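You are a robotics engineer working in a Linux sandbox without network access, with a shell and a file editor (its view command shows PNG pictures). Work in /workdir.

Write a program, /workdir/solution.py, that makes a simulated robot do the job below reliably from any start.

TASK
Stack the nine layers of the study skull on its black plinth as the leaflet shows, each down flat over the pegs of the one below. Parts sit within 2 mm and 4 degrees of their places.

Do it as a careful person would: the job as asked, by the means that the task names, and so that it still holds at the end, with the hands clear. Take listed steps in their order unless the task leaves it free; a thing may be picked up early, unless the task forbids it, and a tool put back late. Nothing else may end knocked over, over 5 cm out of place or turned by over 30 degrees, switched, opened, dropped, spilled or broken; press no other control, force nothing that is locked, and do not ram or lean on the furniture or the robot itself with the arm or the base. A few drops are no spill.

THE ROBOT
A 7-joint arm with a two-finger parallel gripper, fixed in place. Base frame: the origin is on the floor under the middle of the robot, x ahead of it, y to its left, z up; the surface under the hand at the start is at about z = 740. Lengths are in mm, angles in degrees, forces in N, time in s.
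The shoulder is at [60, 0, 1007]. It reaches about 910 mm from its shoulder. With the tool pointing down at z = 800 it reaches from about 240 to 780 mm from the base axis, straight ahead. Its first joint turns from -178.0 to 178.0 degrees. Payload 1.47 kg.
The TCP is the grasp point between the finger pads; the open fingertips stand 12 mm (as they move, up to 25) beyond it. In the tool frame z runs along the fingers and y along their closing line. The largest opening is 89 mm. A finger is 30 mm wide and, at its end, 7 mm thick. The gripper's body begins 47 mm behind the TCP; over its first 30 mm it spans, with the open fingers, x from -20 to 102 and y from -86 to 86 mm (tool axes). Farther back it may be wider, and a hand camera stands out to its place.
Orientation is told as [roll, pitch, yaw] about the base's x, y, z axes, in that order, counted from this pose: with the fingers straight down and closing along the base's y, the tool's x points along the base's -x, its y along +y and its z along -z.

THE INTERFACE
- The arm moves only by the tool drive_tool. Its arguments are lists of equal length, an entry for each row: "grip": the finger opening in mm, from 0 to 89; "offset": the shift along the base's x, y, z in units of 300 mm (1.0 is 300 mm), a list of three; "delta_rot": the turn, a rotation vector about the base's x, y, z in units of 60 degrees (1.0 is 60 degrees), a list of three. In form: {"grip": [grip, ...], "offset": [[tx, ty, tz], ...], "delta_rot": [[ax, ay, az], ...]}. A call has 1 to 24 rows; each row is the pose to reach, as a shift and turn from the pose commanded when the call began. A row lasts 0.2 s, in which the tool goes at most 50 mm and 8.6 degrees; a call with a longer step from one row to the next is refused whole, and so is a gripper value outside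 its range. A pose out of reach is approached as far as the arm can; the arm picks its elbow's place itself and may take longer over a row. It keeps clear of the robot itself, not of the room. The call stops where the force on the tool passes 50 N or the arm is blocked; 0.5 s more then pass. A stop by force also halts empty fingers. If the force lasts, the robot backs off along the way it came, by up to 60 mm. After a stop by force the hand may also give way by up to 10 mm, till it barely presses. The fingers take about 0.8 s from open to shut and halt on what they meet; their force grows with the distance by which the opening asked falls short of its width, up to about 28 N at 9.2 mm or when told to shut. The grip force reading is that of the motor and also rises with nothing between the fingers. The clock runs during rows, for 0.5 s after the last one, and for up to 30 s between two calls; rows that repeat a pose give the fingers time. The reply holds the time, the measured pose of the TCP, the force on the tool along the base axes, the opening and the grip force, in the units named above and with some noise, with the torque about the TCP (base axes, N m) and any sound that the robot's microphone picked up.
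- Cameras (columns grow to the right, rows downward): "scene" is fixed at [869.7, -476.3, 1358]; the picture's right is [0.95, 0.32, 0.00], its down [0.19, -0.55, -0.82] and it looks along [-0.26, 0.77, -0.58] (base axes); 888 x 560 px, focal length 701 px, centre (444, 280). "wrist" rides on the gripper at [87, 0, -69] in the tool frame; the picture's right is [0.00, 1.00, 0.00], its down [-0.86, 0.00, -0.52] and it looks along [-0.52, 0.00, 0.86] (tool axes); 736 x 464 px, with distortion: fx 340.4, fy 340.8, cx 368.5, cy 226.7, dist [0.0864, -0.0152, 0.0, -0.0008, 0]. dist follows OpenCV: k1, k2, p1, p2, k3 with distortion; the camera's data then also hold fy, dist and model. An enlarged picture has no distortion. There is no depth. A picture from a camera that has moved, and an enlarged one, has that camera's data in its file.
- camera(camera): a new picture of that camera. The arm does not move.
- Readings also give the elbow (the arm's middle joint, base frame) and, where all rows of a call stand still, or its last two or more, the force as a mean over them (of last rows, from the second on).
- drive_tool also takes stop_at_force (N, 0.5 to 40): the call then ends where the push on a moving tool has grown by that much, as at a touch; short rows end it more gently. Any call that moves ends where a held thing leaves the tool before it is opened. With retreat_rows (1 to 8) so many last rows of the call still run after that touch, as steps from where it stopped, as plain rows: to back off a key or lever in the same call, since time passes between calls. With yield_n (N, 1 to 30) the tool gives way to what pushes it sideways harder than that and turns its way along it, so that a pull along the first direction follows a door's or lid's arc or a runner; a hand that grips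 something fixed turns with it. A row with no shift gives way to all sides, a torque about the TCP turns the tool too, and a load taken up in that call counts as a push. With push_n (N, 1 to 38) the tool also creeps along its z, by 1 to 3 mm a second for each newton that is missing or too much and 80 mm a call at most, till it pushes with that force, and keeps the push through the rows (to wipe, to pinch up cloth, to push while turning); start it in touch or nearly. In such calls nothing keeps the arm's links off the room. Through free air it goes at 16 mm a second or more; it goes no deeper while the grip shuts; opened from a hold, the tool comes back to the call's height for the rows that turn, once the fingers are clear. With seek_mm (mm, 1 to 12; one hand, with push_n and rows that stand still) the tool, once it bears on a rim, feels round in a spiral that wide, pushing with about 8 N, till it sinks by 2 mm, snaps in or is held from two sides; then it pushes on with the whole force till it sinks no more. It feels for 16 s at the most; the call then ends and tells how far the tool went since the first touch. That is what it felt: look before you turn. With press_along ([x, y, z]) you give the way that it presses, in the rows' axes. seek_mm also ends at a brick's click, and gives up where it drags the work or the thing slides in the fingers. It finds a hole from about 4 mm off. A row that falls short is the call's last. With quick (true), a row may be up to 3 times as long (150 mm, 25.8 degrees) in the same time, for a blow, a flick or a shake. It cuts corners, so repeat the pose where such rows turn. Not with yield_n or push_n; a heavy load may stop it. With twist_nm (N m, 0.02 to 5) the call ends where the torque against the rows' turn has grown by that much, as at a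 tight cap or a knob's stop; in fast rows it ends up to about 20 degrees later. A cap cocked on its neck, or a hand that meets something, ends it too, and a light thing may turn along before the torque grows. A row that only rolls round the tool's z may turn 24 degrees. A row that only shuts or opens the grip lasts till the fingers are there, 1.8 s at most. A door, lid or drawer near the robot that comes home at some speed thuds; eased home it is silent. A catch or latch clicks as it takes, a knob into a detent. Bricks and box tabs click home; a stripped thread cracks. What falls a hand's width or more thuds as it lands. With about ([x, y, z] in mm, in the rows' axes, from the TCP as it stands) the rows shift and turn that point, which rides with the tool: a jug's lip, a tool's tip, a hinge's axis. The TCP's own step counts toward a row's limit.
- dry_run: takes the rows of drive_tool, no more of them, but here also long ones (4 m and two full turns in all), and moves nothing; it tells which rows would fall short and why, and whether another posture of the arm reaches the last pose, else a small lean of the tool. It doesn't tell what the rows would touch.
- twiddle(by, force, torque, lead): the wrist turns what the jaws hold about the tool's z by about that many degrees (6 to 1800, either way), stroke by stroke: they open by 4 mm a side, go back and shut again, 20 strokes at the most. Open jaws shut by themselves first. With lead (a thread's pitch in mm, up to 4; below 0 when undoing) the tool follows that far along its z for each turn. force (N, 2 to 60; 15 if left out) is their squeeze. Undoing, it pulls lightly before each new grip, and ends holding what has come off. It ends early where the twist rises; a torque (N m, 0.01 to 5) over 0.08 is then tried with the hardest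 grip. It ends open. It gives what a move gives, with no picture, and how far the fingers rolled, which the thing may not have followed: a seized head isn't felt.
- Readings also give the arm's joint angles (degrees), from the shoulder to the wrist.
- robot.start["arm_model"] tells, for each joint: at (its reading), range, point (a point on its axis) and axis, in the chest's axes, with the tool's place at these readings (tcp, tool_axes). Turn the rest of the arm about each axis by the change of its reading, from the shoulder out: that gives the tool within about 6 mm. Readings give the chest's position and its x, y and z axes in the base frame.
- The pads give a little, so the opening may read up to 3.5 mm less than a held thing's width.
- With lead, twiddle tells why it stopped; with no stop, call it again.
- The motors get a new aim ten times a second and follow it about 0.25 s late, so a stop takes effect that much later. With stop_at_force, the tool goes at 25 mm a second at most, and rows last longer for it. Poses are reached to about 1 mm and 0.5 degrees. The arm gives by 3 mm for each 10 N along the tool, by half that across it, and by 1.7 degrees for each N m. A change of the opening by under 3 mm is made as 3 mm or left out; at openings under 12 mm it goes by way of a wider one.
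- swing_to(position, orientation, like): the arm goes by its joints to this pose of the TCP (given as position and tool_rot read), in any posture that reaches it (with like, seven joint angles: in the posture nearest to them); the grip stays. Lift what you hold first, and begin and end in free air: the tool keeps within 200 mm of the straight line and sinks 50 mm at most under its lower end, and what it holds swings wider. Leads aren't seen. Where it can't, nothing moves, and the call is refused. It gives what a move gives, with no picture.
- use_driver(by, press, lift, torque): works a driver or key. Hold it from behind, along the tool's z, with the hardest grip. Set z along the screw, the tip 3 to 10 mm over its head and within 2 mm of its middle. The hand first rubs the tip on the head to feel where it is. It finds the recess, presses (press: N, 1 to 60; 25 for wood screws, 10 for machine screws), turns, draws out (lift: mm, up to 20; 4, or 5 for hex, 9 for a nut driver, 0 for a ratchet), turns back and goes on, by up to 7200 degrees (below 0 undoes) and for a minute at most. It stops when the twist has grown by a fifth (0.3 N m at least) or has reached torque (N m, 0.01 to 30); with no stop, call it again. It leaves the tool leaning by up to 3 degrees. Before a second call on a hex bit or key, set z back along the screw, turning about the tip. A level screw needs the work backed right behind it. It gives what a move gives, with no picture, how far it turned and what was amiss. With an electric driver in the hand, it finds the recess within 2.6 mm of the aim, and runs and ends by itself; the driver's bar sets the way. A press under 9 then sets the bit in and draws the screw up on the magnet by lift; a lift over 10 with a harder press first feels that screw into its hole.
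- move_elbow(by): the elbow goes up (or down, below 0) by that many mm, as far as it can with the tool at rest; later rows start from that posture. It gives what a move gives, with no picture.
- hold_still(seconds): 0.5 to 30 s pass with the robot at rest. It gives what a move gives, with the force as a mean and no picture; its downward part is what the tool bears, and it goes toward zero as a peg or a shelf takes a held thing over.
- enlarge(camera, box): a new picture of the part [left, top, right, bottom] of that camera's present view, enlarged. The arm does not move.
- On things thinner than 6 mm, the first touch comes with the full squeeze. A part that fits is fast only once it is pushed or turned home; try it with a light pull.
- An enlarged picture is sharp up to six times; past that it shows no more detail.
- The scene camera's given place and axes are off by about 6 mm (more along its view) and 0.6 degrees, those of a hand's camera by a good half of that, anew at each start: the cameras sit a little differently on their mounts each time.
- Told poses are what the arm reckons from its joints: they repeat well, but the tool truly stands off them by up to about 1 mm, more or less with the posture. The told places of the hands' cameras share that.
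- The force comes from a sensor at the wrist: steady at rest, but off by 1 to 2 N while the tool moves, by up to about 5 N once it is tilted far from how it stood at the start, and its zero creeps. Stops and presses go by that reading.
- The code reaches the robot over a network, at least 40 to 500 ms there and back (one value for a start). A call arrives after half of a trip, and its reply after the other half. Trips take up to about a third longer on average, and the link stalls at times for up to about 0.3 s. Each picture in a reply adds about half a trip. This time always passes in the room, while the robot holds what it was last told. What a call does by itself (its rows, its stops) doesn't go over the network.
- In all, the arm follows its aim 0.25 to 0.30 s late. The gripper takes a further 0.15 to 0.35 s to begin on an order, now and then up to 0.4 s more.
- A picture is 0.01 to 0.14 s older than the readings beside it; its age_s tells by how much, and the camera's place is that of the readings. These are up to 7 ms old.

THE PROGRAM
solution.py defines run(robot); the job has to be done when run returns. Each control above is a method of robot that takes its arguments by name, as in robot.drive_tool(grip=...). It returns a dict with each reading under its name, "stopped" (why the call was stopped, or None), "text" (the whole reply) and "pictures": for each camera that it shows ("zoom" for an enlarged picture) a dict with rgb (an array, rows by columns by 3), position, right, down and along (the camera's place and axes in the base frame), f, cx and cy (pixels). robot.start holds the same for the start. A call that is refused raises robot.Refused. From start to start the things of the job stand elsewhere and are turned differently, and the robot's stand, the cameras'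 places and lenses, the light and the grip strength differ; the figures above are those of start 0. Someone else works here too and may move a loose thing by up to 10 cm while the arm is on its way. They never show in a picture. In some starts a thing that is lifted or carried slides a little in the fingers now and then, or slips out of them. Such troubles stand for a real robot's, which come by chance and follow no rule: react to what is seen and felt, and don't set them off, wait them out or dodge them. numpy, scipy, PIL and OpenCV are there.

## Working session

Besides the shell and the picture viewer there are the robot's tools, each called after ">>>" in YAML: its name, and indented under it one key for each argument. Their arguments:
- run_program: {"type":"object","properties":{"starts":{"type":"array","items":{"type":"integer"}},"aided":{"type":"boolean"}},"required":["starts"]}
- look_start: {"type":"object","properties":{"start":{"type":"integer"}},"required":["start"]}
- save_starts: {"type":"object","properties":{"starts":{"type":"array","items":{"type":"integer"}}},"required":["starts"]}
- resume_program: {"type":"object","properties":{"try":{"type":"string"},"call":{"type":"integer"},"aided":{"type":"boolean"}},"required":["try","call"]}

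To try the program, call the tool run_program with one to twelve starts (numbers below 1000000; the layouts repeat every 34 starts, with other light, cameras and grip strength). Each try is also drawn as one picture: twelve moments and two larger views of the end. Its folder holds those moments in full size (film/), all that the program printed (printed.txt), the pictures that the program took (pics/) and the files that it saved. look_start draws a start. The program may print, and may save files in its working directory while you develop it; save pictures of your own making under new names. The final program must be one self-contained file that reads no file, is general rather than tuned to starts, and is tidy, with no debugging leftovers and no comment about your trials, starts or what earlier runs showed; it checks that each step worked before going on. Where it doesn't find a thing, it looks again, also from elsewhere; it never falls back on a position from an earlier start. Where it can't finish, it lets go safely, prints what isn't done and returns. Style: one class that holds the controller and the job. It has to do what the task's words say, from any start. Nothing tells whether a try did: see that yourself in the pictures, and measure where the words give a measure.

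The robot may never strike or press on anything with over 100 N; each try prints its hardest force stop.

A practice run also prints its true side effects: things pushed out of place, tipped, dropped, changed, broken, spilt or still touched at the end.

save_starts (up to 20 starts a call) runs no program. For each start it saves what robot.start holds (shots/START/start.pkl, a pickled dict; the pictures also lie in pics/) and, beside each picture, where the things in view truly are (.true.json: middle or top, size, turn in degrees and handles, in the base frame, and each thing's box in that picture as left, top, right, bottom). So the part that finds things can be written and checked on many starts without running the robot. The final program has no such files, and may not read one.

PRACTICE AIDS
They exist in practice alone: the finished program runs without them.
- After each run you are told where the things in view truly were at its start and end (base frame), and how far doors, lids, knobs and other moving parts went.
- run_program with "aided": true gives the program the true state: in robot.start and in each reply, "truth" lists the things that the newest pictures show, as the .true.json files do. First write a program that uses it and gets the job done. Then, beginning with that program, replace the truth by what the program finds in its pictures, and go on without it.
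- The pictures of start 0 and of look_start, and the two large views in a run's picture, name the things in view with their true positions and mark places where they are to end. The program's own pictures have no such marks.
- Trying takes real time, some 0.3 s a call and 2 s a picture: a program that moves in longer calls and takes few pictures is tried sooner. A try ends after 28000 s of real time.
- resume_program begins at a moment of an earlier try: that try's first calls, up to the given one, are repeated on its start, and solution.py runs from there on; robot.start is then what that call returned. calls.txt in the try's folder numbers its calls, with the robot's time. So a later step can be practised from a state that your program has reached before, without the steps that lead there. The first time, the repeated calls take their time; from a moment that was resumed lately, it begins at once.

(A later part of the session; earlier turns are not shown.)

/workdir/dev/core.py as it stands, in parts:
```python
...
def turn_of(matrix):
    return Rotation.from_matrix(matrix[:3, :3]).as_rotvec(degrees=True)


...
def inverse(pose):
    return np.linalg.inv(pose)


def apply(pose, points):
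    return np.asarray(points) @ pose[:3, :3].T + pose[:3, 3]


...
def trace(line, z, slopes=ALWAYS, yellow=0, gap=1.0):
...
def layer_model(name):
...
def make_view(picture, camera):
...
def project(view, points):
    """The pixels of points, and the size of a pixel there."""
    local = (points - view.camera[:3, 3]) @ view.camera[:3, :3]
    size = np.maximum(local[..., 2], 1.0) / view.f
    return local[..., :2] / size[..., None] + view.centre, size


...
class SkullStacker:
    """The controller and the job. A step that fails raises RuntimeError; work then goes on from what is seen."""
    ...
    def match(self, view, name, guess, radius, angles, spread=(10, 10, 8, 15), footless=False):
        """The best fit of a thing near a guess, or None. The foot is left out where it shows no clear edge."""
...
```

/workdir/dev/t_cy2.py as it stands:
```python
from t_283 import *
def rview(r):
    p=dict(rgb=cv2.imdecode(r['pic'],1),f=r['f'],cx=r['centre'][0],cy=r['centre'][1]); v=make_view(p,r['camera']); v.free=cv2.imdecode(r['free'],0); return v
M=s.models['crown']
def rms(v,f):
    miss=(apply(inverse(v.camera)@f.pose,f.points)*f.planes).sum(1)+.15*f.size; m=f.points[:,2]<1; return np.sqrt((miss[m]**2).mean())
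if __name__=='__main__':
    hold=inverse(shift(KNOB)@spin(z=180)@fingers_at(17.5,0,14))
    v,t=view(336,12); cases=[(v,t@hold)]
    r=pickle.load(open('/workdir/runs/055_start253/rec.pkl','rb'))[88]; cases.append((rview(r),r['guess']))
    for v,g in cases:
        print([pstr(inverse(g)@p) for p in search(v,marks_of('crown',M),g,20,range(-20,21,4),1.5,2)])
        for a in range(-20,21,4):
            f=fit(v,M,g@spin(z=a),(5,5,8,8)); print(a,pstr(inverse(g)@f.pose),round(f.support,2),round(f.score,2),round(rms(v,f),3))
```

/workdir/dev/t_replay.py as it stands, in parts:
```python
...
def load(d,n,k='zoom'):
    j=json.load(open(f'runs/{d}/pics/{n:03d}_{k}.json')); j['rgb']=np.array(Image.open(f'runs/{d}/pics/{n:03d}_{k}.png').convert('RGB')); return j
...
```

```bash
cd /workdir && cat src/c_vision.py; ls dev
```

```text
# ---- Geometry

def turn(vector):
    return cv2.Rodrigues(np.radians(np.asarray(vector, float)))[0]


def turn_of(matrix):
    return Rotation.from_matrix(matrix[:3, :3]).as_rotvec(degrees=True)


def frame(rotation=np.eye(3), place=(0, 0, 0)):
    pose = np.eye(4)
    pose[:3, :3], pose[:3, 3] = rotation, place
    return pose


def shift(x=0.0, y=0.0, z=0.0):
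    return frame(place=(x, y, z))


def spin(x=0.0, y=0.0, z=0.0):
    return frame(turn((x, y, z)))


def inverse(pose):
    return np.linalg.inv(pose)


def apply(pose, points):
    return np.asarray(points) @ pose[:3, :3].T + pose[:3, 3]


def heading(vector):
    return np.degrees(np.arctan2(vector[1], vector[0]))


def tilt_of(pose):
    return np.degrees(np.arccos(min(abs(pose[2, 2]), 1.0)))


def levelled(pose, z=None):
    return shift(*pose[:2, 3], pose[2, 3] if z is None else z) @ spin(z=heading(pose[:3, 0]))


def difference(a, b):
    """The distance and the angle between two poses."""
    return np.linalg.norm(a[:3, 3] - b[:3, 3]), np.linalg.norm(turn_of(inverse(a) @ b))


def corners(*spans):
    return np.array(list(product(*spans)), float)


def box_distance(points, low, high):
    """The distance of the nearest point from a box; below zero inside it."""
    out = np.maximum(np.subtract(low, points), np.subtract(points, high))
    return (np.linalg.norm(np.maximum(out, 0), axis=-1) + np.minimum(out.max(-1), 0)).min()


def faces(plane, point):
    """Whether a point sees the upper side of a plane, and not at a grazing angle."""
    local = apply(inverse(plane), point)
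    return local[2] > 0.35 * np.linalg.norm(local)


def touching_planes(points, tilt):
    """Planes of one tilt that rest on the points from all sides, each as a pose at its touch."""
    turns = [spin(z=azimuth) @ spin(y=tilt) for azimuth in np.arange(0, 360, 15 / np.sin(np.radians(tilt)))]
    return [shift(*points[(points @ pose[:3, 2]).argmax()]) @ pose for pose in turns]


# ---- Edge models. A row holds a point (x, y, z), the normal (x, y) toward the darker side, the range of
# the sight line's slope along that normal in which the edge shows, and 1 where it is yellow, not bright.

ALWAYS = (-99, 99)


def trace(line, z, slopes=ALWAYS, yellow=0, gap=1.0):
    line = np.asarray(line, float)
    run = np.r_[0, np.cumsum(np.linalg.norm(np.diff(line, axis=0), axis=1))]
    count = max(int(run[-1] / gap), 1)
    marks = (np.arange(count) + 0.5) * run[-1] / count
    behind, points, ahead = (np.c_[np.interp(marks + d, run, line[:, 0]), np.interp(marks + d, run, line[:, 1])]
                             for d in (-0.5, 0, 0.5))
    along = (ahead - behind) / np.linalg.norm(ahead - behind, axis=1)[:, None]
    return np.c_[points, np.full(count, z), along[:, 1], -along[:, 0], np.tile([*slopes, yellow], (count, 1))]


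def ring(x, z, radius, slopes=ALWAYS, yellow=0, count=24):
    """A disc's edge, or with a radius below zero a hole's."""
    angles = np.arange(count) * 2 * np.pi / count
    out = np.c_[np.cos(angles), np.sin(angles)]
    return np.c_[[x, 0] + abs(radius) * out, np.full(count, z), np.sign(radius) * out,
                 np.tile([*slopes, yellow], (count, 1))]


def rectangle(back, front, half):
    return [(back, -half), (front, -half), (front, half), (back, half), (back, -half)]


def peg(x, z, radius=3.0):
    return np.vstack([ring(x, z, radius, (-99, 0), 1), ring(x, z + 2, radius, (-0.1, 0.1), 1, 48)])


def pegs_of(name):
    return () if name == 'crown' else (-7, 29) if LAYERS.index(name) % 2 else (-30, 8)


def layer_model(name):
    foot_shows = {'forehead': 0.05, 'dome': 0.3, 'crown': 0.8}
    rows = []
    for kind, text in OUTLINES[name].items():
        z, slopes = {'top': (THICKNESS, ALWAYS), 'brim': (THICKNESS, (0.55, 99)),
                     'foot': (0.3 * (name == 'crown'), (-99, foot_shows.get(name)))}[kind]
        for piece in text.split(';'):
            line = np.array([pair.split(',') for pair in piece.split()], float) / 10
            rows.append(trace(line, z, slopes))
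            if name not in ('dome', 'crown'):
                rows.append(trace(line[::-1] * [1, -1], z, slopes))
    if name == 'crown':
        rows += [ring(KNOB, z, 6.85, (-0.06, 0.06), 1, 96) for z in (19, 21, 23, 25)]
        rows += [ring(KNOB, 26, 6.7, (0.1, 0.4), 1, 48), ring(KNOB, 29.3, 5.5, (0.5, 99), 1, 48)]
    else:
        holes = (-19, 19) if LAYERS.index(name) % 2 else (-18, 18)
        rows += [ring(x, THICKNESS, -3.3) for x in holes] + [peg(x, THICKNESS) for x in pegs_of(name)]
    return np.vstack(rows)


def pegs_model():
    """What is yellow on the plinth: its pegs, which look slimmer on black, and its label."""
    return np.vstack([peg(-18, 0, 2.6), peg(18, 0, 2.6), trace(rectangle(78.65, 93.6, 35.55), -0.2, yellow=1)])


def plinth_model():
    body = rectangle(-80.85, 94.8, 54.85)[::-1]
    return np.vstack([trace(body, -1, (-99, -0.08), gap=2), trace(body, 1 - PLINTH_HEIGHT, (0.15, 99), gap=2),
                      pegs_model()])


def leaflet_model():
    """The sheet's border, in a frame at the middle of its foot with x up the sheet."""
    return trace(rectangle(10, 307, 210), 0, gap=5)


def marks_of(name, model):
    """The edges by which a thing is searched for, in a few level planes."""
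    if name == 'leaflet':
        back = np.tan(np.radians(LEAFLET_LEAN))
        rows = [trace([(9 * back, 210), (9 * back, -210)], 9, gap=5)]
        rows += [trace([(266 * back, -210), (266 * back, 210)], 266, gap=5)]
        rows += [trace([(z * back + 8 * side, 210 * side), (z * back - 8 * side, 210 * side)], z)
                 for z in (40, 90, 140, 190, 240) for side in (-1, 1)]
        return np.vstack(rows)
    marks = model[(model[:, 5] < -9) & ((model[:, 7] == 0) | (model[:, 6] > 9))]
    return np.vstack([marks, ring(KNOB, 23, 6.9, yellow=1, count=60)]) if name == 'crown' else marks


def all_headings(name, poses):
    """The crown is so nearly round that a search can't tell its heading; it is tried in all."""
    angles = range(0, 360, 30) if name == 'crown' else [0]
    return [pose @ shift(-3.5) @ spin(z=angle) @ shift(3.5) for pose in poses for angle in angles]


def seat(index):
    """A layer's place in the plinth's frame."""
    return shift(-11.0 * (index % 2), 0, index * THICKNESS)


# ---- Pictures

def make_view(picture, camera):
    rgb = cv2.GaussianBlur(picture['rgb'].astype(np.float32), (0, 0), 0.8)
    red, green, blue = cv2.split(rgb)
    shades = [1.2 * red + 0.3 * green - 0.5 * blue, 255 * (red - blue) / (red + 25)]
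    slopes = np.dstack([cv2.Sobel(s, cv2.CV_32F, dx, 1 - dx, scale=1 / 8) for s in shades for dx in (1, 0)])
    free = np.zeros(rgb.shape[:2], np.uint8)
    free[4:-4, 4:-4] = 1
    return SimpleNamespace(camera=camera, f=picture['f'], centre=np.array([picture['cx'], picture['cy']]),
                           shades=shades, slopes=slopes, free=free)


def camera_of(picture):
    left, _, right = np.linalg.svd(np.array([picture['right'], picture['down'], picture['along']]).T)
    return frame(left @ right, picture['position'])


def project(view, points):
    """The pixels of points, and the size of a pixel there."""
    local = (points - view.camera[:3, 3]) @ view.camera[:3, :3]
    size = np.maximum(local[..., 2], 1.0) / view.f
    return local[..., :2] / size[..., None] + view.centre, size


def sample(image, pixels, mode=cv2.INTER_LINEAR):
    pixels = np.asarray(pixels, np.float32)
    if pixels.ndim == 2:
        return cv2.remap(image, pixels[None], None, mode)[0]
    return cv2.remap(image, pixels, None, mode)


def blank_out(view, points):
    """Leaves out of the view what a convex body with these corners hides."""
    pixels = np.clip(project(view, points)[0], -20000, 20000).astype(np.int32)
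    cv2.fillConvexPoly(view.free, cv2.convexHull(pixels), 0)


def find_edges(view, model, pose, reach):
    """Looks across the model's visible edges. Each edge found is a plane through the camera."""
    eye = apply(inverse(pose), view.camera[:3, 3])
    ray = model[:, :3] - eye
    slope = (ray[:, :2] * model[:, 3:5]).sum(1) / np.maximum(-ray[:, 2], 1e-3)
    facing = (slope >= model[:, 5]) & (slope <= model[:, 6])
    points = apply(pose, model[:, :3])
    pixels, size = project(view, points)
    seen = facing & (sample(view.free, pixels, cv2.INTER_NEAREST) > 0)
    if seen.sum() < 20:
        return None
    rows, points, pixels, size = model[seen], points[seen], pixels[seen], size[seen]
    along = project(view, points + 0.1 * np.c_[-rows[:, 4], rows[:, 3]] @ pose[:3, :2].T)[0] - pixels
    normal = np.c_[-along[:, 1], along[:, 0]] / (np.linalg.norm(along, axis=1)[:, None] + 1e-9)
    half = int(np.clip(reach / np.median(size), 3, 60))
    steps = np.arange(-half - 1, half + 2)
    line = pixels[:, None] + steps[None, :, None] * normal[:, None]
    rise = sample(view.slopes, line)
    rise = np.where(rows[:, 7, None, None] > 0, rise[..., 2:], rise[..., :2])
    fall = -(rise * normal[:, None]).sum(2)
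    skew = np.abs(rise[..., 0] * normal[:, None, 1] - rise[..., 1] * normal[:, None, 0])[:, 1:-1]
    before, here, after = fall[:, :-2], fall[:, 1:-1], fall[:, 2:]
    peak = (here >= before) & (here > after) & (here > 1.6 * skew)
    peak &= sample(view.free, line[:, 1:-1], cv2.INTER_NEAREST) > 0
    best = (np.where(peak, here, 0) * np.exp(-(steps[1:-1] / half) ** 2)).argmax(1)
    before, here, after, peak = (a[np.arange(len(best)), best] for a in (before, here, after, peak))
    found = peak & (here > max(1.5, 0.1 * np.percentile(here, 75)))
    if found.sum() < 12:
        return None
    offset = best - half + 0.5 * (before - after) / np.minimum(before - 2 * here + after, -1e-6)
    edge = (pixels + offset[:, None] * normal - view.centre) / view.f
    planes = np.c_[normal, -(normal * edge).sum(1)]
    planes /= np.linalg.norm(planes, axis=1)[:, None]
    return SimpleNamespace(points=rows[found, :3], planes=planes[found], size=size[found],
                           seen=int(seen.sum()), facing=int(facing.sum()))


def fit(view, model, guess, spread, reaches=(8, 4, 2, 1, 0.8)):
    """Moves the model onto the view's edges. spread: how far the guess may be off in place, height, tilt, yaw.

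    The result's support is the share of the visible edges that were met, its score that of all facing ones.
    """
    place, height, tilt, yaw = spread
    prior = 1 / np.array([place, place, height, tilt, tilt, yaw]) ** 2
    pose = guess
    for reach in reaches:
        edges = find_edges(view, model, pose, reach)
        if edges is None:
            return SimpleNamespace(pose=guess, support=0.0, score=0.0)
        planes = edges.planes @ view.camera[:3, :3].T
        for scale in (1.0, 0.6, 0.4, 0.25, 0.25):
            points = apply(pose, edges.points)
            miss = ((points - view.camera[:3, 3]) * planes).sum(1) + 0.15 * edges.size
            width = np.maximum(scale * reach, 0.6 * edges.size)
            weight = 1 / (1 + (miss / width) ** 2) ** 2 / (2 * width) ** 2
            effect = np.c_[planes, np.radians(np.cross(points - pose[:3, 3], planes))]
            drift = np.r_[pose[:3, 3] - guess[:3, 3], turn_of(pose[:3, :3] @ guess[:3, :3].T)]
            step = -np.linalg.solve(effect.T @ (effect * weight[:, None]) + np.diag(prior),
                                    effect.T @ (weight * miss) + prior * drift)
            pose = frame(turn(step[3:]) @ pose[:3, :3], pose[:3, 3] + step[:3])
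    met = np.abs(miss) < np.maximum(0.35, 0.8 * edges.size)
    return SimpleNamespace(pose=pose, support=met.sum() / edges.seen, score=met.sum() / edges.facing,
                           points=edges.points[met], planes=edges.planes[met], size=edges.size[met])


def shows_brass(view, model, pose):
    """Whether a layer's pegs or knob show against its bone, as they do when it lies right side up."""
    inside = model[:, :3] - 1.5 * np.c_[model[:, 3:5], np.zeros(len(model))]
    yellow = sample(view.shades[1], project(view, apply(pose, inside))[0])
    brass = model[:, 7] > 0
    return np.percentile(yellow[brass], 75) - np.median(yellow[~brass]) > 60


def suture_offset(view, pose):
    """By what shift along x and what turn about its knob the crown's sutures are off a pose."""
    offsets = corners(np.arange(-4, 4.1, 0.25), np.arange(-15, 15.1, 0.5))
    spots = [apply(pose @ shift(KNOB + x) @ spin(z=angle) @ shift(-KNOB), SUTURES) for x, angle in offsets]
    pixels, size = project(view, np.array(spots))
    brown = view.shades[1] - 0.5 * view.shades[0]
    fine, coarse = (sample(cv2.GaussianBlur(brown, (0, 0), blur / size.mean()), pixels) for blur in (0.35, 2))
    return offsets[(fine - coarse).mean(1).argmax()]


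def search(view, marks, plane, radius, angles, cell, count):
    """The best poses for a model's marks, shifted within a plane by up to radius and turned by the angles."""
    extent = np.abs(marks[:, :2]).max()
    side = fft.next_fast_len(int(2 * (radius + extent) / cell))
    axis = (np.arange(side) - side // 2) * cell
    x, y = np.meshgrid(axis, axis)
    levels = []
    for z, yellow in np.unique(marks[:, [2, 7]], axis=0):
        pixels, size = project(view, apply(plane, np.dstack([x, y, np.full_like(x, z)])))
        free = cv2.erode(sample(view.free, pixels, cv2.INTER_NEAREST), np.ones((5, 5)))
        if not free.any():
            continue
        shade = cv2.GaussianBlur(view.shades[int(yellow)], (0, 0), 0.4 * cell / np.median(size[free > 0]))
        rise_y, rise_x = np.gradient(cv2.GaussianBlur(sample(shade, pixels), (0, 0), 0.7))
        fall = -(rise_x + 1j * rise_y) * free
        rows = marks[(marks[:, 2] == z) & (marks[:, 7] == yellow)]
        levels.append((fft.fft2((fall / (np.abs(fall) + 8)).astype(np.complex64)),
                       (rows[:, 0] + 1j * rows[:, 1]) / cell, rows[:, 3] + 1j * rows[:, 4]))
    best, best_angle = np.zeros((side, side)), np.zeros((side, side))
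    for angle in angles if levels else ():
        rotor, total = np.exp(1j * np.radians(angle)), 0
        for spectrum, points, normals in levels:
            stamp = np.zeros((side, side), np.complex64)
            at = points * rotor
            np.add.at(stamp, (np.rint(at.imag).astype(int), np.rint(at.real).astype(int)), normals * rotor)
            total = total + spectrum * np.conj(fft.fft2(stamp))
        score = fft.ifft2(total).real
        best_angle[score > best] = angle
        best = np.maximum(best, score)
    best[np.hypot(x, y) > radius] = 0
    poses = []
    while len(poses) < count and best.max() > 0:
        top = np.unravel_index(best.argmax(), best.shape)
        poses.append(plane @ shift(x[top], y[top]) @ spin(z=best_angle[top]))
        best[np.hypot(x - x[top], y - y[top]) < 8 * cell] = 0
    return poses
base.py
bias.py
build.py
calib0.pkl
calib0.py
calib1.py
chk.py
collect.py
collect2.py
core.py
crownT.pkl
crownfr.py
export.py
knob.py
leaflets.pkl
lean.py
lines.pkl
mkf.sh
ortho.py
outlines.py
outlines_v3.py
pegs.py
plinth.py
rel.py
seq.py
sheet.py
show_lines.py
shw.py
sub.py
t1.py
t_283.py
t_aim.py
t_audit.py
t_bias.py
t_bias2.py
t_bias3.py
t_const.py
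t_cy2.py
t_cy3.py
t_cyaw.py
t_desc.py
t_draw.py
t_f.py
t_flip.py
t_flip2.py
t_free.py
t_gap.py
t_hand.py
t_hang.py
t_kh.py
t_knob.py
t_leaf.py
t_leaf2.py
t_lean.py
t_off.py
t_parts.py
t_pl.py
t_pl2.py
t_plan.py
t_play.py
t_pls.py
t_r2.py
t_replay.py
t_search.py
t_slide.py
t_slips.py
t_state.py
t_surv.py
t_surv2.py
t_sut.py
t_sut2.py
t_sut3.py
t_sut4.py
t_sut5.py
t_tr.py
vis.py
wrap.py
x_crown.py
x_fault.py
x_find.py
x_hand.py
x_hang.py
x_lift.py
x_rel.py
x_res.py
x_rim.py
x_spiral.py
x_tip.py
x_touch.py
```

```bash
cd /workdir && cat > /tmp/v.py <<'E'
import sys,pickle; sys.path.insert(0,'dev')
from core import *
rec=pickle.load(open('runs/068_start259/rec.pkl','rb'))
ims=[]
for i in (84,86):
    r=rec[i]; im=cv2.imdecode(r['pic'],1)[:,:,::-1].copy()
    v=SimpleNamespace(camera=r['camera'],f=r['f'],centre=r['centre'])
    m=layer_model('crown')
    for P,c in ((r['guess'],(0,0,255)),(r['found'],(0,255,0))):
        if P is None: continue
        for p in project(v,apply(P,m[::3,:3]))[0]: cv2.circle(im,tuple(int(round(x)) for x in p),1,c,-1)
    print(im.shape); ims.append(cv2.resize(im,None,fx=600/im.shape[0],fy=600/im.shape[0]))
cv2.imwrite('a.png',np.hstack(ims))
E
python3 /tmp/v.py; grep -h "measure_held crown" runs/0[3-6]*/trace.txt | awk '{print $5=="NONE"?"NONE":$6}' | sort | uniq -c | tr '\n' ' '
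```

```text
(461, 736, 3)
(461, 736, 3)
      1 0.58       2 0.69       1 0.70       1 0.71       2 0.72       4 0.73       6 0.74       2 0.76       1 0.78       1 0.85       1 0.86       2 0.87       4 0.89       4 0.90       2 0.91       1 0.94       1 0.95       5 0.96       1 0.97       6 0.98      17 0.99       5 1.00       1 NONE 
```

View /workdir/a.png

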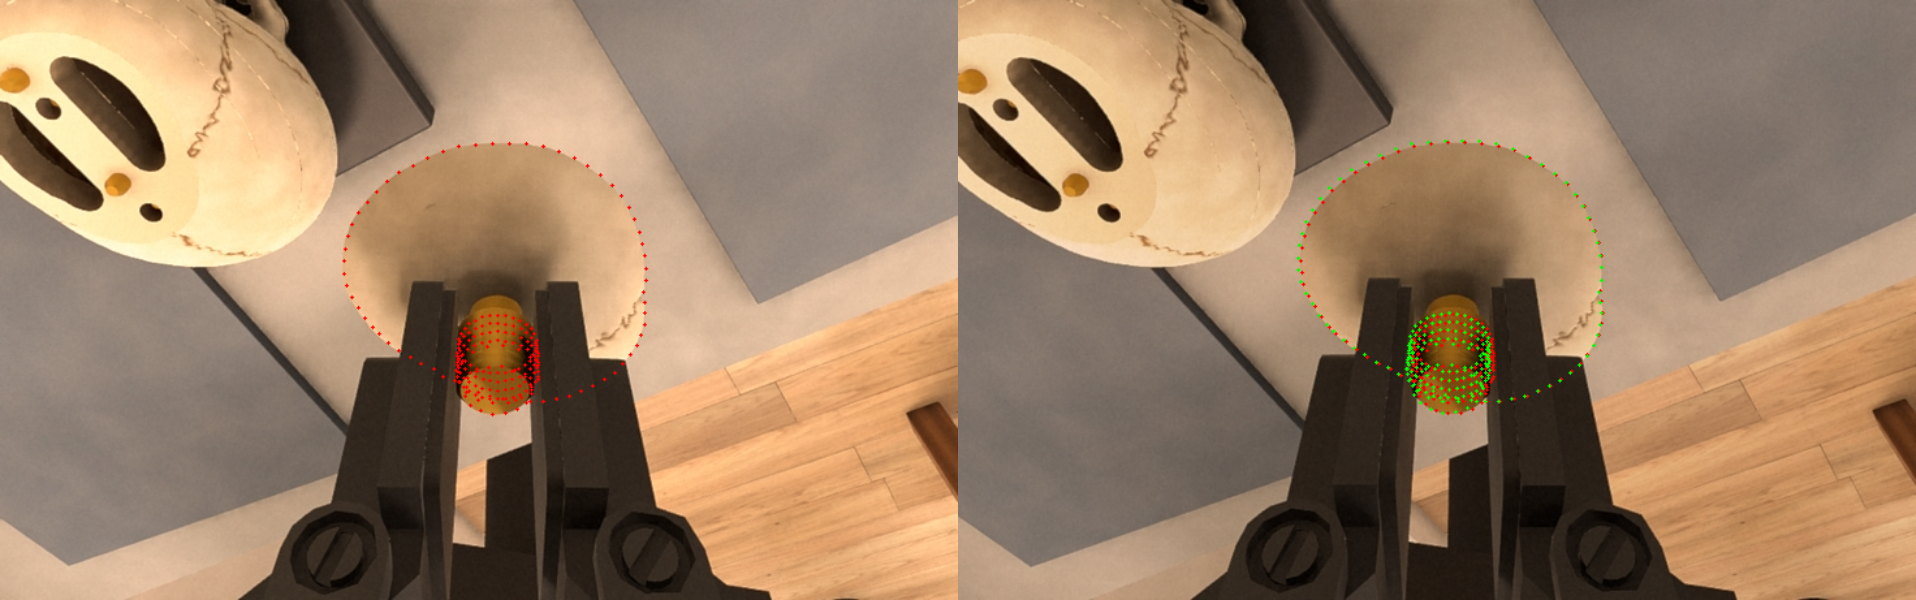

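```bash
cd /workdir && cat dev/t_cy3.py | head -40; cat > dev/t_yel.py <<'E'
import sys,pickle,glob; sys.path.insert(0,'dev')
from core import *
from multiprocessing import Pool
def view_of(r):
    rgb=cv2.imdecode(r['pic'],1)
    v=make_view(dict(rgb=rgb,f=r['f'],cx=r['centre'][0],cy=r['centre'][1]),r['camera']); v.free=cv2.imdecode(r['free'],0); return v
def job(f):
    cv2.setNumThreads(1)
    out=[]
    try: rec=pickle.load(open(f,'rb'))
    except Exception: return out
    for i,r in enumerate(rec):
        if r['who']!='measure_held' or r['name'] not in sys.argv[1:]: continue
        v=view_of(r); m=layer_model(r['name']); y=m.copy(); y[:,7]=1
        res=[]
        for mm in (m,y):
            s=SimpleNamespace(models={r['name']:mm},held=True)
            res.append(SkullStacker.match(s,v,r['name'],r['guess'],20,range(-20,21,4),(5,5,8,8)))
        def d(a,b):
            T=inverse(a)@b; return np.round(np.r_[T[:3,3],turn_of(T)],1).tolist()
        out.append(f"{f.split('/')[1]} {i} {r['name']} "+' | '.join('NONE' if not q else f'{q.support:.2f} {d(r["guess"],q.pose)}' for q in res))
    return out
if __name__=='__main__':
    fs=sorted(glob.glob('runs/05[0-5]*/rec.pkl')+glob.glob('runs/06[5-8]*/rec.pkl')+glob.glob('runs/04[5-9]*/rec.pkl'))
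    for o in Pool(4).map(job,fs):
        for l in o: print(l)
E
nproc; time python3 dev/t_yel.py crown
```

```text
from t_cy2 import *
P=shift(453,-169,756)@spin(z=-179)
for n in (350,354):
    v,t=view(n,89); g=P@seat(8)
    G=all_headings('crown',[g]+search(v,marks_of('crown',M),g,50,ALL_ROUND,1.5,2))
    F=sorted((fit(v,M,p,(10,10,8,15)) for p in G),key=lambda f:-f.support*f.score)
    for f in F[:3]: print(n,pstr(inverse(g)@f.pose),round(f.support,2),round(f.score,2))
2
051_start226 76 crown 1.00 [0.2, 0.1, -0.3, 0.3, -0.2, 5.8] | 1.00 [0.4, 0.0, 0.1, 0.3, 0.3, 5.8]
051_start236 99 crown 1.00 [-0.2, -0.8, -0.3, 0.1, 0.6, 0.7] | 0.78 [0.5, -0.9, 0.5, 0.2, 1.2, 0.6]
051_start254 71 crown 0.98 [-0.7, 0.8, 0.5, -0.2, 0.6, 1.3] | 0.97 [-0.8, 0.8, 0.8, -0.0, 0.4, 1.3]
051_start264 76 crown 0.92 [0.3, -0.7, -0.0, -0.3, 0.1, 1.1] | 0.99 [0.3, -0.8, 0.2, 0.2, -0.2, 0.8]
051_start267 90 crown 0.99 [0.5, -0.5, -0.0, -0.2, 0.3, 3.3] | 0.97 [0.4, -1.1, 0.7, 0.2, 0.2, 3.6]
051_start271 82 crown 0.99 [0.0, 0.6, 0.1, -0.2, 0.2, 0.8] | 0.99 [0.2, 0.5, 0.4, -0.0, 0.1, 1.1]
054_start226 87 crown 0.87 [0.4, -0.1, 0.3, 0.1, -0.2, -0.1] | 1.00 [0.5, 0.0, 0.6, -0.1, 0.0, -0.1]
054_start232 97 crown 0.99 [-0.1, 0.3, 0.5, 0.4, 0.4, -0.5] | 0.92 [-0.4, 0.6, 1.2, 0.1, -0.3, 0.1]
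054_start235 91 crown 0.96 [-0.0, -0.3, 0.6, 0.9, -0.6, -0.3] | 0.99 [0.1, -0.4, 0.9, 1.1, -0.5, 0.3]
054_start250 86 crown 0.96 [0.2, -0.3, -0.4, 0.2, 0.0, -0.1] | 0.94 [-0.3, -0.3, -0.9, -0.1, 2.3, -1.3]
054_start254 74 crown 0.88 [-0.9, 0.5, 0.0, -0.1, 0.4, 0.6] | 0.99 [-1.1, 0.4, 0.2, -0.1, 0.2, 0.5]
054_start263 103 crown 0.72 [0.6, 0.3, -0.4, 0.4, -0.5, -0.6] | 0.89 [0.5, 0.3, -0.3, 0.0, -0.6, -0.5]
054_start264 96 crown 0.74 [0.1, 0.1, 0.2, -0.0, 0.0, -0.0] | 0.99 [0.0, 0.0, 0.4, -0.2, 0.1, -0.1]
054_start267 124 crown 0.99 [0.1, -1.0, 0.6, -0.1, -0.2, -0.0] | 0.99 [-0.5, -1.4, 1.4, 0.4, -0.3, 0.0]
055_start232 107 crown 0.98 [0.1, 0.4, -0.7, 0.2, -0.2, 4.8] | 0.97 [0.6, 1.0, 0.2, -0.2, 0.0, 4.9]
055_start243 103 crown 0.87 [0.7, -0.0, 0.1, 0.0, -0.3, 0.1] | 1.00 [0.9, 0.1, 0.4, -0.1, -0.0, 0.0]
055_start253 88 crown 1.00 [-0.0, 0.3, 0.0, 0.0, 0.1, 0.1] | 1.00 [0.2, 0.3, 0.5, 0.1, 0.6, 0.0]
055_start253 90 crown 1.00 [-1.3, 0.1, 0.2, -0.4, 3.6, 4.8] | 1.00 [-1.0, 0.1, 0.7, -0.3, 4.1, 4.9]
055_start257 87 crown 0.79 [0.5, 0.5, -3.4, 0.2, -1.2, -0.4] | 0.90 [0.4, 0.4, -3.1, 0.3, -1.5, -0.8]
055_start259 99 crown 0.95 [0.3, 0.4, 0.4, 0.1, -0.1, 0.0] | 0.96 [0.4, 0.4, 0.7, 0.8, 0.1, 0.7]
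055_start267 111 crown 0.99 [-0.7, -0.6, 0.5, 0.1, 0.0, 0.1] | 0.99 [-1.3, -1.0, 1.3, 0.6, -0.1, 0.2]
065_start226 85 crown 0.89 [0.4, 0.2, 0.7, 0.2, -0.2, 0.2] | 1.00 [0.6, 0.3, 1.0, 0.1, -0.1, 0.2]
065_start259 79 crown 0.96 [-0.2, 0.5, 0.8, 0.3, -0.2, 0.0] | 0.95 [-0.2, 0.4, 1.1, 1.0, -0.2, 0.6]
065_start271 87 crown 0.99 [0.1, 0.1, 0.1, -0.1, -0.2, -0.1] | 0.99 [0.3, -0.0, 0.3, 0.1, -0.4, 0.4]
065_start276 81 crown 0.85 [-0.3, -0.2, 0.3, -0.5, 0.8, 0.6] | 0.90 [-0.4, -0.4, 0.6, -0.4, 0.3, 0.2]
065_start280 73 crown 0.99 [-0.1, 0.1, 0.3, 0.1, -0.0, 0.1] | 0.99 [0.2, 0.3, 0.8, -0.4, 0.1, 0.2]
065_start283 78 crown 0.89 [-0.1, 0.7, -0.2, -0.0, 0.1, -0.2] | 0.99 [-0.2, 0.7, 0.1, -0.1, -0.1, -0.1]
067_start290 76 crown 0.99 [1.0, 0.6, -0.6, 0.9, -0.2, 0.2] | 0.73 [1.6, -0.2, 1.1, 0.9, -0.1, 0.1]
068_start259 84 crown NONE | 0.99 [0.0, 0.4, 0.1, 0.2, 0.6, 0.7]
068_start259 86 crown 0.58 [0.8, -0.0, 0.5, -0.7, 0.4, -0.0] | 0.99 [-0.0, 0.2, 0.0, 0.2, 0.4, 0.8]
068_start276 86 crown 0.86 [-0.7, -0.1, 0.6, -0.5, 0.8, 0.6] | 0.90 [-0.8, -0.2, 0.9, -0.5, 0.3, 0.3]
068_start290 103 crown 0.90 [0.1, -0.2, 0.1, 0.3, -0.3, -0.3] | 0.67 [0.2, -0.8, 1.6, 0.8, -1.1, 0.4]
068_start293 74 crown 0.90 [0.1, 0.0, -0.2, -0.1, -0.0, 0.0] | 0.99 [0.1, 0.0, -0.1, 0.3, -0.1, 0.3]
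real	0m3.182s
user	0m4.097s
sys	0m1.150s
```

```bash
cd /workdir && python3 dev/t_yel.py chin 'lower teeth' 'upper teeth' cheek eye brow forehead dome > /tmp/y.txt; wc -l /tmp/y.txt; grep -E "(chin|teeth|cheek|eye|brow|forehead|dome) (NONE|0\.[567])" /tmp/y.txt; echo; grep -h NONE runs/0[45]*/trace.txt runs/06[5-8]*/trace.txt | grep ' M ' | awk '{print $3,$4,$5}' | sort | uniq -c
```

```text
499 /tmp/y.txt
051_start226 52 brow 0.78 [0.1, -0.3, -0.3, -0.1, -0.1, -0.1] | NONE
051_start254 47 brow 0.77 [-0.1, 0.9, -0.3, -0.1, 0.1, 0.2] | 0.68 [0.0, 0.9, -0.3, -0.0, 0.1, 0.3]
051_start254 49 brow 0.76 [0.1, -0.2, 0.3, -0.0, -0.0, -0.0] | 0.64 [0.3, -0.1, -0.0, 0.1, -0.4, -0.5]
051_start264 31 cheek 0.79 [-0.5, -0.1, 0.1, -0.0, -0.1, 0.4] | 0.52 [-0.4, -0.0, 0.2, 0.1, -0.2, 0.4]
051_start264 39 eye 0.72 [0.1, -0.1, 0.1, -0.1, -0.1, 0.5] | 0.53 [0.1, -0.2, 0.2, -0.3, -0.1, 0.6]
051_start264 47 brow 0.67 [0.2, -0.6, 0.5, -0.2, -0.5, 0.4] | 0.59 [0.4, -0.4, 0.3, 0.0, -0.7, 0.5]
051_start264 49 brow 0.79 [-0.2, -0.4, -0.1, 0.0, 0.1, 0.0] | NONE
051_start267 10 chin 0.78 [-0.2, -0.1, 0.1, 0.1, -0.1, -0.0] | 0.57 [0.7, -0.1, 1.0, 0.5, 0.8, -0.3]
051_start271 36 cheek 0.76 [0.4, 0.1, 0.3, -0.0, -0.3, -0.4] | NONE
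051_start271 49 eye 0.79 [0.4, 0.4, -0.1, 0.0, -0.0, -0.1] | 0.54 [0.5, 0.5, -0.1, 0.2, 0.0, 0.0]
051_start271 57 brow 0.72 [0.3, 0.1, 0.3, 0.0, 0.0, -0.1] | 0.53 [0.1, -0.0, 0.4, -0.0, 0.4, -0.1]
054_start235 59 brow 0.79 [-0.1, -0.4, 0.2, -0.1, 0.2, -0.1] | 0.53 [0.1, -0.4, -0.1, 0.4, -0.4, -0.2]
054_start250 52 brow 0.78 [0.1, 0.0, 0.5, -0.2, -0.1, 0.1] | 0.54 [0.2, 0.3, -0.2, 0.2, 0.3, 0.3]
054_start254 50 brow 0.77 [-0.2, 0.7, -0.1, -0.1, 0.1, 0.4] | 0.69 [-0.2, 0.8, -0.1, -0.0, 0.1, 0.5]
054_start254 52 brow 0.78 [-0.3, 0.2, -0.1, 0.0, 0.2, -0.1] | 0.62 [-0.0, 0.2, -0.4, 0.2, -0.2, -0.7]
054_start263 10 chin 0.70 [-0.2, 0.4, -0.2, -0.3, -0.1, 0.2] | 0.76 [-0.4, 0.5, -0.0, -0.2, 0.1, 0.4]
054_start263 31 upper teeth 0.72 [0.1, 0.5, -0.2, -0.0, -0.0, 0.4] | 0.58 [0.0, 0.6, -0.1, -0.3, -0.2, 0.5]
054_start263 39 cheek 0.78 [-0.0, 0.4, -0.1, 0.0, -0.1, -0.0] | 0.58 [0.2, 0.5, -0.2, 0.1, -0.4, -0.1]
054_start263 41 cheek 0.78 [0.1, -0.2, 0.0, -0.0, -0.0, 0.0] | 0.60 [0.3, -0.3, -0.0, 0.5, -0.5, 0.4]
054_start263 50 eye 0.71 [0.2, -0.4, -0.0, -0.0, -0.1, -0.1] | 0.57 [0.3, -0.5, 0.0, -0.3, -0.3, -0.1]
054_start263 52 eye 0.67 [-0.3, 0.2, 0.2, 0.0, 0.1, 0.1] | NONE
054_start263 58 brow 0.65 [0.2, -0.4, -0.1, 0.0, -0.2, 0.3] | 0.57 [0.5, -0.3, -0.3, -0.1, -0.5, 0.4]
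054_start263 60 brow 0.64 [-0.5, 0.2, -0.1, 0.1, 0.1, -0.0] | NONE
054_start264 44 eye 0.72 [-0.6, 0.2, -0.2, 0.1, -0.2, -0.4] | 0.54 [-0.5, 0.2, -0.0, -0.2, -0.2, -0.3]
054_start264 57 brow 0.69 [0.4, 0.3, -0.1, -0.2, -0.4, -0.4] | 0.55 [0.6, 0.5, -0.2, -0.0, -0.6, -0.4]
054_start264 59 brow 0.79 [-0.2, 0.4, 0.1, -0.1, 0.0, 0.0] | NONE
055_start243 43 cheek 0.77 [-0.1, 0.1, -0.7, 0.1, 0.0, 0.1] | NONE
055_start253 38 cheek 0.78 [0.0, 0.7, -0.4, -0.0, -0.0, 0.1] | 0.59 [0.2, 0.6, 0.1, 0.0, -0.4, 0.6]
055_start253 54 brow 0.75 [0.2, 0.4, -0.5, 0.1, -0.0, 0.3] | 0.66 [0.3, 0.2, -0.8, -0.1, -0.7, 0.6]
055_start257 46 eye 0.78 [0.1, -0.4, -0.3, -0.1, -0.1, 0.1] | NONE
055_start257 48 eye 0.79 [-0.1, 0.0, 0.1, 0.0, 0.1, -0.0] | NONE
055_start257 54 brow 0.66 [-0.1, -0.0, 0.2, -0.1, -0.2, 0.0] | 0.55 [-0.0, 0.1, 0.1, 0.0, -0.3, -0.0]
055_start257 56 brow 0.69 [0.1, 0.1, -0.4, 0.1, 0.1, -0.1] | NONE
055_start259 25 upper teeth 0.75 [0.3, 0.2, 0.5, 0.1, -0.0, -0.1] | NONE
055_start259 41 eye 0.60 [0.2, 0.0, 0.0, 0.3, -0.1, -0.1] | 0.59 [0.1, -0.0, 0.2, 0.1, -0.2, -0.0]
055_start259 43 eye 0.67 [-0.2, 0.2, 0.0, -0.0, 0.1, -0.1] | 0.64 [-0.5, -0.0, 0.2, 0.4, 0.3, -0.9]
055_start259 64 brow 0.76 [0.1, 0.3, -0.2, 0.1, -0.1, 0.0] | 0.68 [-0.2, 0.1, -0.2, 0.4, 0.4, 0.2]
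055_start259 66 brow 0.73 [0.3, 0.2, 0.3, 0.0, -0.0, -0.1] | 0.68 [0.0, 0.4, 0.5, 0.4, -0.3, -0.5]
065_start259 16 lower teeth 0.79 [0.5, 0.4, -0.2, 0.4, -0.4, 0.2] | NONE
065_start259 25 upper teeth 0.74 [0.3, -0.4, -0.0, -0.0, -0.0, -0.1] | 0.50 [0.2, -0.5, -0.3, -0.4, 0.5, -0.3]
065_start259 41 eye 0.57 [-0.2, 0.1, -0.0, 0.3, -0.0, 0.0] | 0.63 [-0.1, 0.0, 0.1, 0.2, -0.2, -0.0]
065_start259 43 eye 0.64 [0.2, -0.2, -0.0, -0.0, -0.0, 0.1] | 0.58 [0.1, -0.4, 0.1, 0.4, -0.1, -0.7]
065_start259 49 brow 0.75 [0.2, 0.2, -0.2, 0.0, -0.1, -0.0] | 0.64 [0.4, 0.1, -0.5, 0.1, -0.7, 0.0]
065_start259 51 brow 0.72 [0.2, 0.1, 0.6, -0.0, 0.0, -0.1] | 0.69 [-0.0, 0.3, 0.8, 0.2, -0.3, -0.7]
065_start271 36 cheek 0.74 [0.3, -0.5, 0.1, -0.0, -0.2, -0.1] | NONE
065_start271 57 brow 0.76 [0.2, -0.2, 0.2, 0.1, -0.0, 0.2] | 0.56 [-0.1, -0.3, 0.2, 0.1, 0.4, 0.2]
065_start276 31 cheek 0.72 [-0.0, -0.7, -1.1, -0.1, 1.7, -0.4] | NONE
065_start276 47 brow 0.68 [-0.2, -0.1, -0.1, -0.1, -0.1, -0.5] | 0.62 [-0.2, -0.3, -0.6, -0.7, 0.3, -0.6]
065_start276 49 brow 0.79 [0.1, -0.0, 0.3, -0.2, -0.0, -0.0] | 0.64 [-0.0, 0.0, 0.3, -0.6, -0.1, -0.6]
065_start280 7 chin 0.79 [-0.1, 0.1, -0.0, -0.0, 0.1, 0.1] | 0.70 [-0.5, 0.2, 0.5, 0.0, 0.4, 0.1]
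065_start280 25 upper teeth 0.75 [0.2, -0.1, -0.4, 0.1, -0.1, 0.2] | 0.57 [0.1, 0.0, -0.2, -0.2, -0.2, 0.4]
065_start280 41 eye 0.73 [0.1, -0.4, 0.3, -0.1, -0.2, 0.2] | 0.51 [0.2, -0.5, 0.5, -0.5, -0.1, 0.2]
065_start280 49 brow 0.69 [0.3, -0.5, 0.2, -0.0, -0.2, 0.1] | 0.53 [0.5, -0.4, -0.0, -0.1, -0.5, 0.1]
065_start280 51 brow 0.74 [-0.1, 0.0, -0.1, -0.1, 0.2, 0.0] | NONE
067_start290 31 cheek 0.72 [-0.1, -0.4, 0.1, 0.0, 0.0, 0.2] | 0.56 [-0.2, -0.5, -0.0, 0.1, 0.2, -0.2]
067_start290 33 cheek 0.74 [-0.2, 0.5, 0.1, 0.0, -0.1, -0.1] | 0.60 [-0.3, 0.8, -0.1, -0.2, 0.4, 0.7]
067_start290 44 eye 0.71 [0.4, -0.8, 0.4, 0.1, -0.1, 0.2] | 0.52 [0.6, -0.8, 0.4, -0.1, -0.5, 0.3]
067_start290 46 eye 0.71 [-0.4, 0.1, 0.1, -0.0, 0.0, 0.0] | 0.60 [-0.4, 0.5, 0.1, -0.3, 0.1, 0.9]
067_start290 52 brow 0.63 [-0.2, -0.7, 0.3, 0.2, -0.1, 0.4] | 0.69 [-0.1, -0.6, -0.2, 0.2, 0.3, 0.4]
067_start290 54 brow 0.65 [0.4, 0.1, 0.0, -0.1, 0.0, -0.0] | 0.55 [0.8, -0.0, -0.4, -0.3, -0.7, 0.3]
068_start259 25 upper teeth 0.76 [0.1, 0.1, 0.2, 0.0, 0.1, -0.3] | NONE
068_start259 46 eye 0.60 [0.4, -0.0, 0.2, 0.3, -0.2, 0.1] | 0.63 [0.5, -0.2, 0.8, -0.1, -0.7, 0.1]
068_start259 48 eye 0.68 [-0.1, -0.1, -0.1, -0.0, 0.0, -0.1] | 0.61 [-0.4, -0.4, -0.1, 0.4, 0.2, -0.9]
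068_start259 59 brow 0.74 [0.4, 0.4, 0.2, 0.1, -0.1, 0.0] | 0.65 [0.6, 0.3, -0.2, 0.3, -1.0, -0.1]
068_start259 61 brow 0.77 [-0.0, -0.3, -0.1, 0.0, -0.0, 0.1] | 0.68 [-0.3, -0.1, 0.1, 0.4, -0.2, -0.3]
068_start276 39 cheek 0.73 [0.3, -0.1, 0.0, 0.0, -0.1, 0.1] | NONE
068_start276 62 brow 0.66 [0.2, -0.2, -0.0, -0.1, -0.1, 0.2] | 0.60 [0.2, -0.2, -0.0, -0.1, -0.0, 0.2]
068_start290 41 cheek 0.72 [-0.6, -0.5, 0.0, -0.0, 0.0, 0.2] | 0.56 [-0.7, -0.6, -0.1, 0.2, 0.4, -0.2]
068_start290 43 cheek 0.75 [0.3, -0.2, 0.1, 0.1, -0.1, -0.0] | 0.61 [0.4, -0.2, 0.1, 0.1, -0.3, 0.2]
068_start290 49 eye 0.69 [0.0, -0.4, 0.4, 0.1, -0.1, 0.2] | 0.57 [0.3, -0.6, 0.4, -0.0, -0.6, 0.1]
068_start290 51 eye 0.70 [0.2, -0.1, 0.1, -0.1, 0.0, 0.1] | 0.59 [0.2, 0.2, 0.1, -0.4, 0.0, 0.8]
068_start290 62 brow 0.60 [-0.1, -0.6, -0.1, 0.2, -0.1, 0.2] | 0.64 [0.2, -0.5, -0.4, 0.0, -0.2, 0.1]
068_start290 64 brow 0.65 [0.1, -0.1, 0.3, 0.0, 0.0, -0.0] | 0.50 [0.3, -0.2, 0.1, -0.3, -0.5, 0.4]
068_start293 25 upper teeth 0.74 [0.1, -0.1, -0.3, 0.1, -0.0, 0.4] | NONE
068_start293 41 eye 0.71 [-0.6, -0.3, -0.4, 0.0, 0.1, 0.2] | 0.68 [-0.3, -0.4, -0.5, -0.2, -0.3, 0.5]
068_start293 43 eye 0.75 [0.5, -0.1, 0.3, -0.1, -0.0, -0.0] | 0.55 [0.4, 0.0, 0.6, 0.2, -0.1, -0.1]
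068_start293 49 brow 0.72 [-0.1, 0.4, 0.5, 0.1, 0.1, 0.2] | 0.66 [-0.0, 0.3, 0.1, 0.5, -0.5, 0.0]
068_start293 51 brow 0.75 [0.1, -0.5, -0.2, -0.0, -0.0, -0.1] | 0.67 [-0.1, -0.4, -0.2, 0.3, -0.2, -0.5]
068_start293 57 forehead 0.78 [0.1, -0.3, 0.6, 0.0, -0.2, 0.1] | 0.67 [0.1, -0.2, 0.3, 0.1, -0.3, 0.1]

      1 locate forehead NONE
      1 match_on_pegs forehead NONE
      1 measure_held crown NONE
      4 sight brow NONE
      1 sight chin NONE
      1 sight crown NONE
      2 sight eye NONE
```

```bash
cd /workdir && python3 - <<'E'
import glob,re,collections,numpy as np
D=collections.defaultdict(list)
for f in glob.glob('runs/05[0-5]*/trace.txt')+glob.glob('runs/06[5-8]*/trace.txt')+glob.glob('runs/04*/trace.txt'):
    for l in open(f):
        m=re.match(r' M \d+ (\w+) ([a-z ]+?) sup ([\d.]+) sc ([\d.]+)',l)
        if m: D[m.group(1),m.group(2)].append((float(m.group(3)),f.split('/')[1]))
for k in sorted(D):
    v=sorted(D[k]); print(k,len(v),[a for a,_ in v[:4]],v[0][1],'med',v[len(v)//2][0])
E
```

```text
('calibrate_height', 'plinth') 34 [0.86, 0.87, 0.89, 0.9] 051_start254 med 0.91
('is_seated', 'brow') 19 [0.79, 0.79, 0.86, 0.86] 054_start263 med 0.92
('is_seated', 'cheek') 20 [0.92, 0.92, 0.93, 0.94] 043_start271 med 0.95
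('is_seated', 'chin') 21 [0.85, 0.85, 0.86, 0.86] 051_start226 med 0.9
('is_seated', 'dome') 30 [0.9, 0.9, 0.91, 0.94] 051_start226 med 0.97
('is_seated', 'eye') 24 [0.88, 0.9, 0.91, 0.93] 054_start263 med 0.95
('is_seated', 'forehead') 25 [0.8, 0.89, 0.9, 0.92] 051_start236 med 0.96
('is_seated', 'lower teeth') 17 [0.9, 0.94, 0.94, 0.94] 051_start236 med 0.96
('is_seated', 'plinth') 196 [0.78, 0.81, 0.81, 0.81] 054_start254 med 0.94
('is_seated', 'upper teeth') 19 [0.9, 0.91, 0.93, 0.93] 051_start236 med 0.94
('locate', 'brow') 20 [0.86, 0.86, 0.87, 0.87] 051_start236 med 0.92
('locate', 'cheek') 29 [0.96, 0.96, 0.96, 0.96] 055_start243 med 0.99
('locate', 'chin') 5 [0.86, 0.87, 0.87, 0.97] 055_start232 med 0.87
('locate', 'crown') 4 [0.94, 0.95, 0.96, 0.96] 055_start257 med 0.96
('locate', 'dome') 22 [0.63, 0.85, 0.85, 0.86] 065_start226 med 0.96
('locate', 'eye') 17 [0.93, 0.93, 0.93, 0.93] 055_start232 med 0.93
('locate', 'forehead') 29 [0.79, 0.79, 0.79, 0.79] 051_start236 med 0.95
('locate', 'lower teeth') 25 [0.92, 0.94, 0.94, 0.94] 051_start236 med 0.96
('match_on_pegs', 'brow') 50 [0.78, 0.78, 0.8, 0.82] 054_start263 med 0.9
('match_on_pegs', 'cheek') 44 [0.88, 0.92, 0.92, 0.92] 067_start290 med 0.96
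('match_on_pegs', 'chin') 44 [0.84, 0.84, 0.85, 0.85] 051_start236 med 0.91
('match_on_pegs', 'crown') 138 [0.63, 0.64, 0.65, 0.7] 054_start226 med 1.0
('match_on_pegs', 'dome') 70 [0.88, 0.88, 0.88, 0.9] 054_start226 med 0.97
('match_on_pegs', 'eye') 64 [0.72, 0.88, 0.89, 0.89] 068_start290 med 0.95
('match_on_pegs', 'forehead') 56 [0.85, 0.85, 0.86, 0.86] 054_start226 med 0.96
('match_on_pegs', 'lower teeth') 36 [0.91, 0.92, 0.94, 0.94] 051_start236 med 0.96
('match_on_pegs', 'upper teeth') 50 [0.78, 0.81, 0.83, 0.84] 068_start290 med 0.94
('measure_held', 'brow') 68 [0.6, 0.63, 0.64, 0.65] 068_start290 med 0.79
('measure_held', 'cheek') 68 [0.72, 0.72, 0.72, 0.73] 065_start276 med 0.86
('measure_held', 'chin') 70 [0.7, 0.76, 0.77, 0.78] 054_start263 med 0.93
('measure_held', 'crown') 35 [0.58, 0.72, 0.74, 0.76] 068_start259 med 0.96
('measure_held', 'dome') 68 [0.83, 0.84, 0.84, 0.84] 055_start257 med 0.91
('measure_held', 'eye') 68 [0.57, 0.6, 0.6, 0.64] 065_start259 med 0.85
('measure_held', 'forehead') 69 [0.78, 0.81, 0.82, 0.84] 068_start293 med 0.92
('measure_held', 'lower teeth') 68 [0.79, 0.8, 0.81, 0.84] 065_start259 med 0.95
('measure_held', 'upper teeth') 68 [0.72, 0.74, 0.74, 0.75] 054_start263 med 0.9
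('seen_offset', 'brow') 23 [0.82, 0.86, 0.86, 0.86] 055_start257 med 0.91
('seen_offset', 'cheek') 19 [0.92, 0.93, 0.93, 0.95] 065_start271 med 0.96
('seen_offset', 'chin') 18 [0.83, 0.85, 0.86, 0.86] 055_start259 med 0.91
('seen_offset', 'dome') 22 [0.88, 0.9, 0.91, 0.94] 065_start226 med 0.97
('seen_offset', 'eye') 25 [0.89, 0.91, 0.91, 0.91] 065_start280 med 0.94
('seen_offset', 'forehead') 21 [0.88, 0.92, 0.92, 0.92] 065_start226 med 0.95
('seen_offset', 'lower teeth') 18 [0.92, 0.94, 0.94, 0.94] 065_start280 med 0.96
('seen_offset', 'plinth') 225 [0.67, 0.68, 0.68, 0.69] 065_start259 med 0.94
('seen_offset', 'upper teeth') 23 [0.9, 0.91, 0.93, 0.93] 065_start280 med 0.94
('sight', 'brow') 64 [0.79, 0.8, 0.8, 0.81] 065_start283 med 0.95
('sight', 'cheek') 48 [0.94, 0.95, 0.95, 0.95] 054_start264 med 0.99
('sight', 'chin') 41 [0.91, 0.93, 0.93, 0.93] 051_start271 med 0.98
('sight', 'crown') 36 [0.9, 0.92, 0.92, 0.93] 051_start226 med 0.99
('sight', 'dome') 47 [0.93, 0.93, 0.99, 0.99] 055_start243 med 1.0
('sight', 'eye') 132 [0.87, 0.88, 0.88, 0.88] 055_start232 med 0.98
('sight', 'forehead') 45 [0.92, 0.95, 0.95, 0.96] 051_start236 med 0.99
('sight', 'lower teeth') 104 [0.91, 0.92, 0.92, 0.92] 065_start226 med 0.97
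('sight', 'upper teeth') 46 [0.86, 0.87, 0.89, 0.89] 051_start236 med 0.96
('sight_top', 'brow') 35 [0.78, 0.84, 0.85, 0.85] 051_start236 med 0.96
('sight_top', 'cheek') 34 [0.92, 0.92, 0.93, 0.95] 055_start259 med 0.97
('sight_top', 'chin') 34 [0.95, 0.95, 0.97, 0.97] 051_start236 med 0.99
('sight_top', 'dome') 35 [0.93, 0.95, 0.95, 0.97] 054_start232 med 0.98
('sight_top', 'eye') 34 [0.86, 0.87, 0.93, 0.95] 051_start254 med 0.98
('sight_top', 'forehead') 34 [0.95, 0.95, 0.96, 0.96] 051_start226 med 0.97
('sight_top', 'lower teeth') 34 [0.92, 0.92, 0.94, 0.95] 051_start254 med 0.97
('sight_top', 'pegs') 35 [0.91, 0.92, 0.92, 0.93] 055_start267 med 0.98
('sight_top', 'upper teeth') 34 [0.91, 0.91, 0.92, 0.93] 051_start236 med 0.95
```

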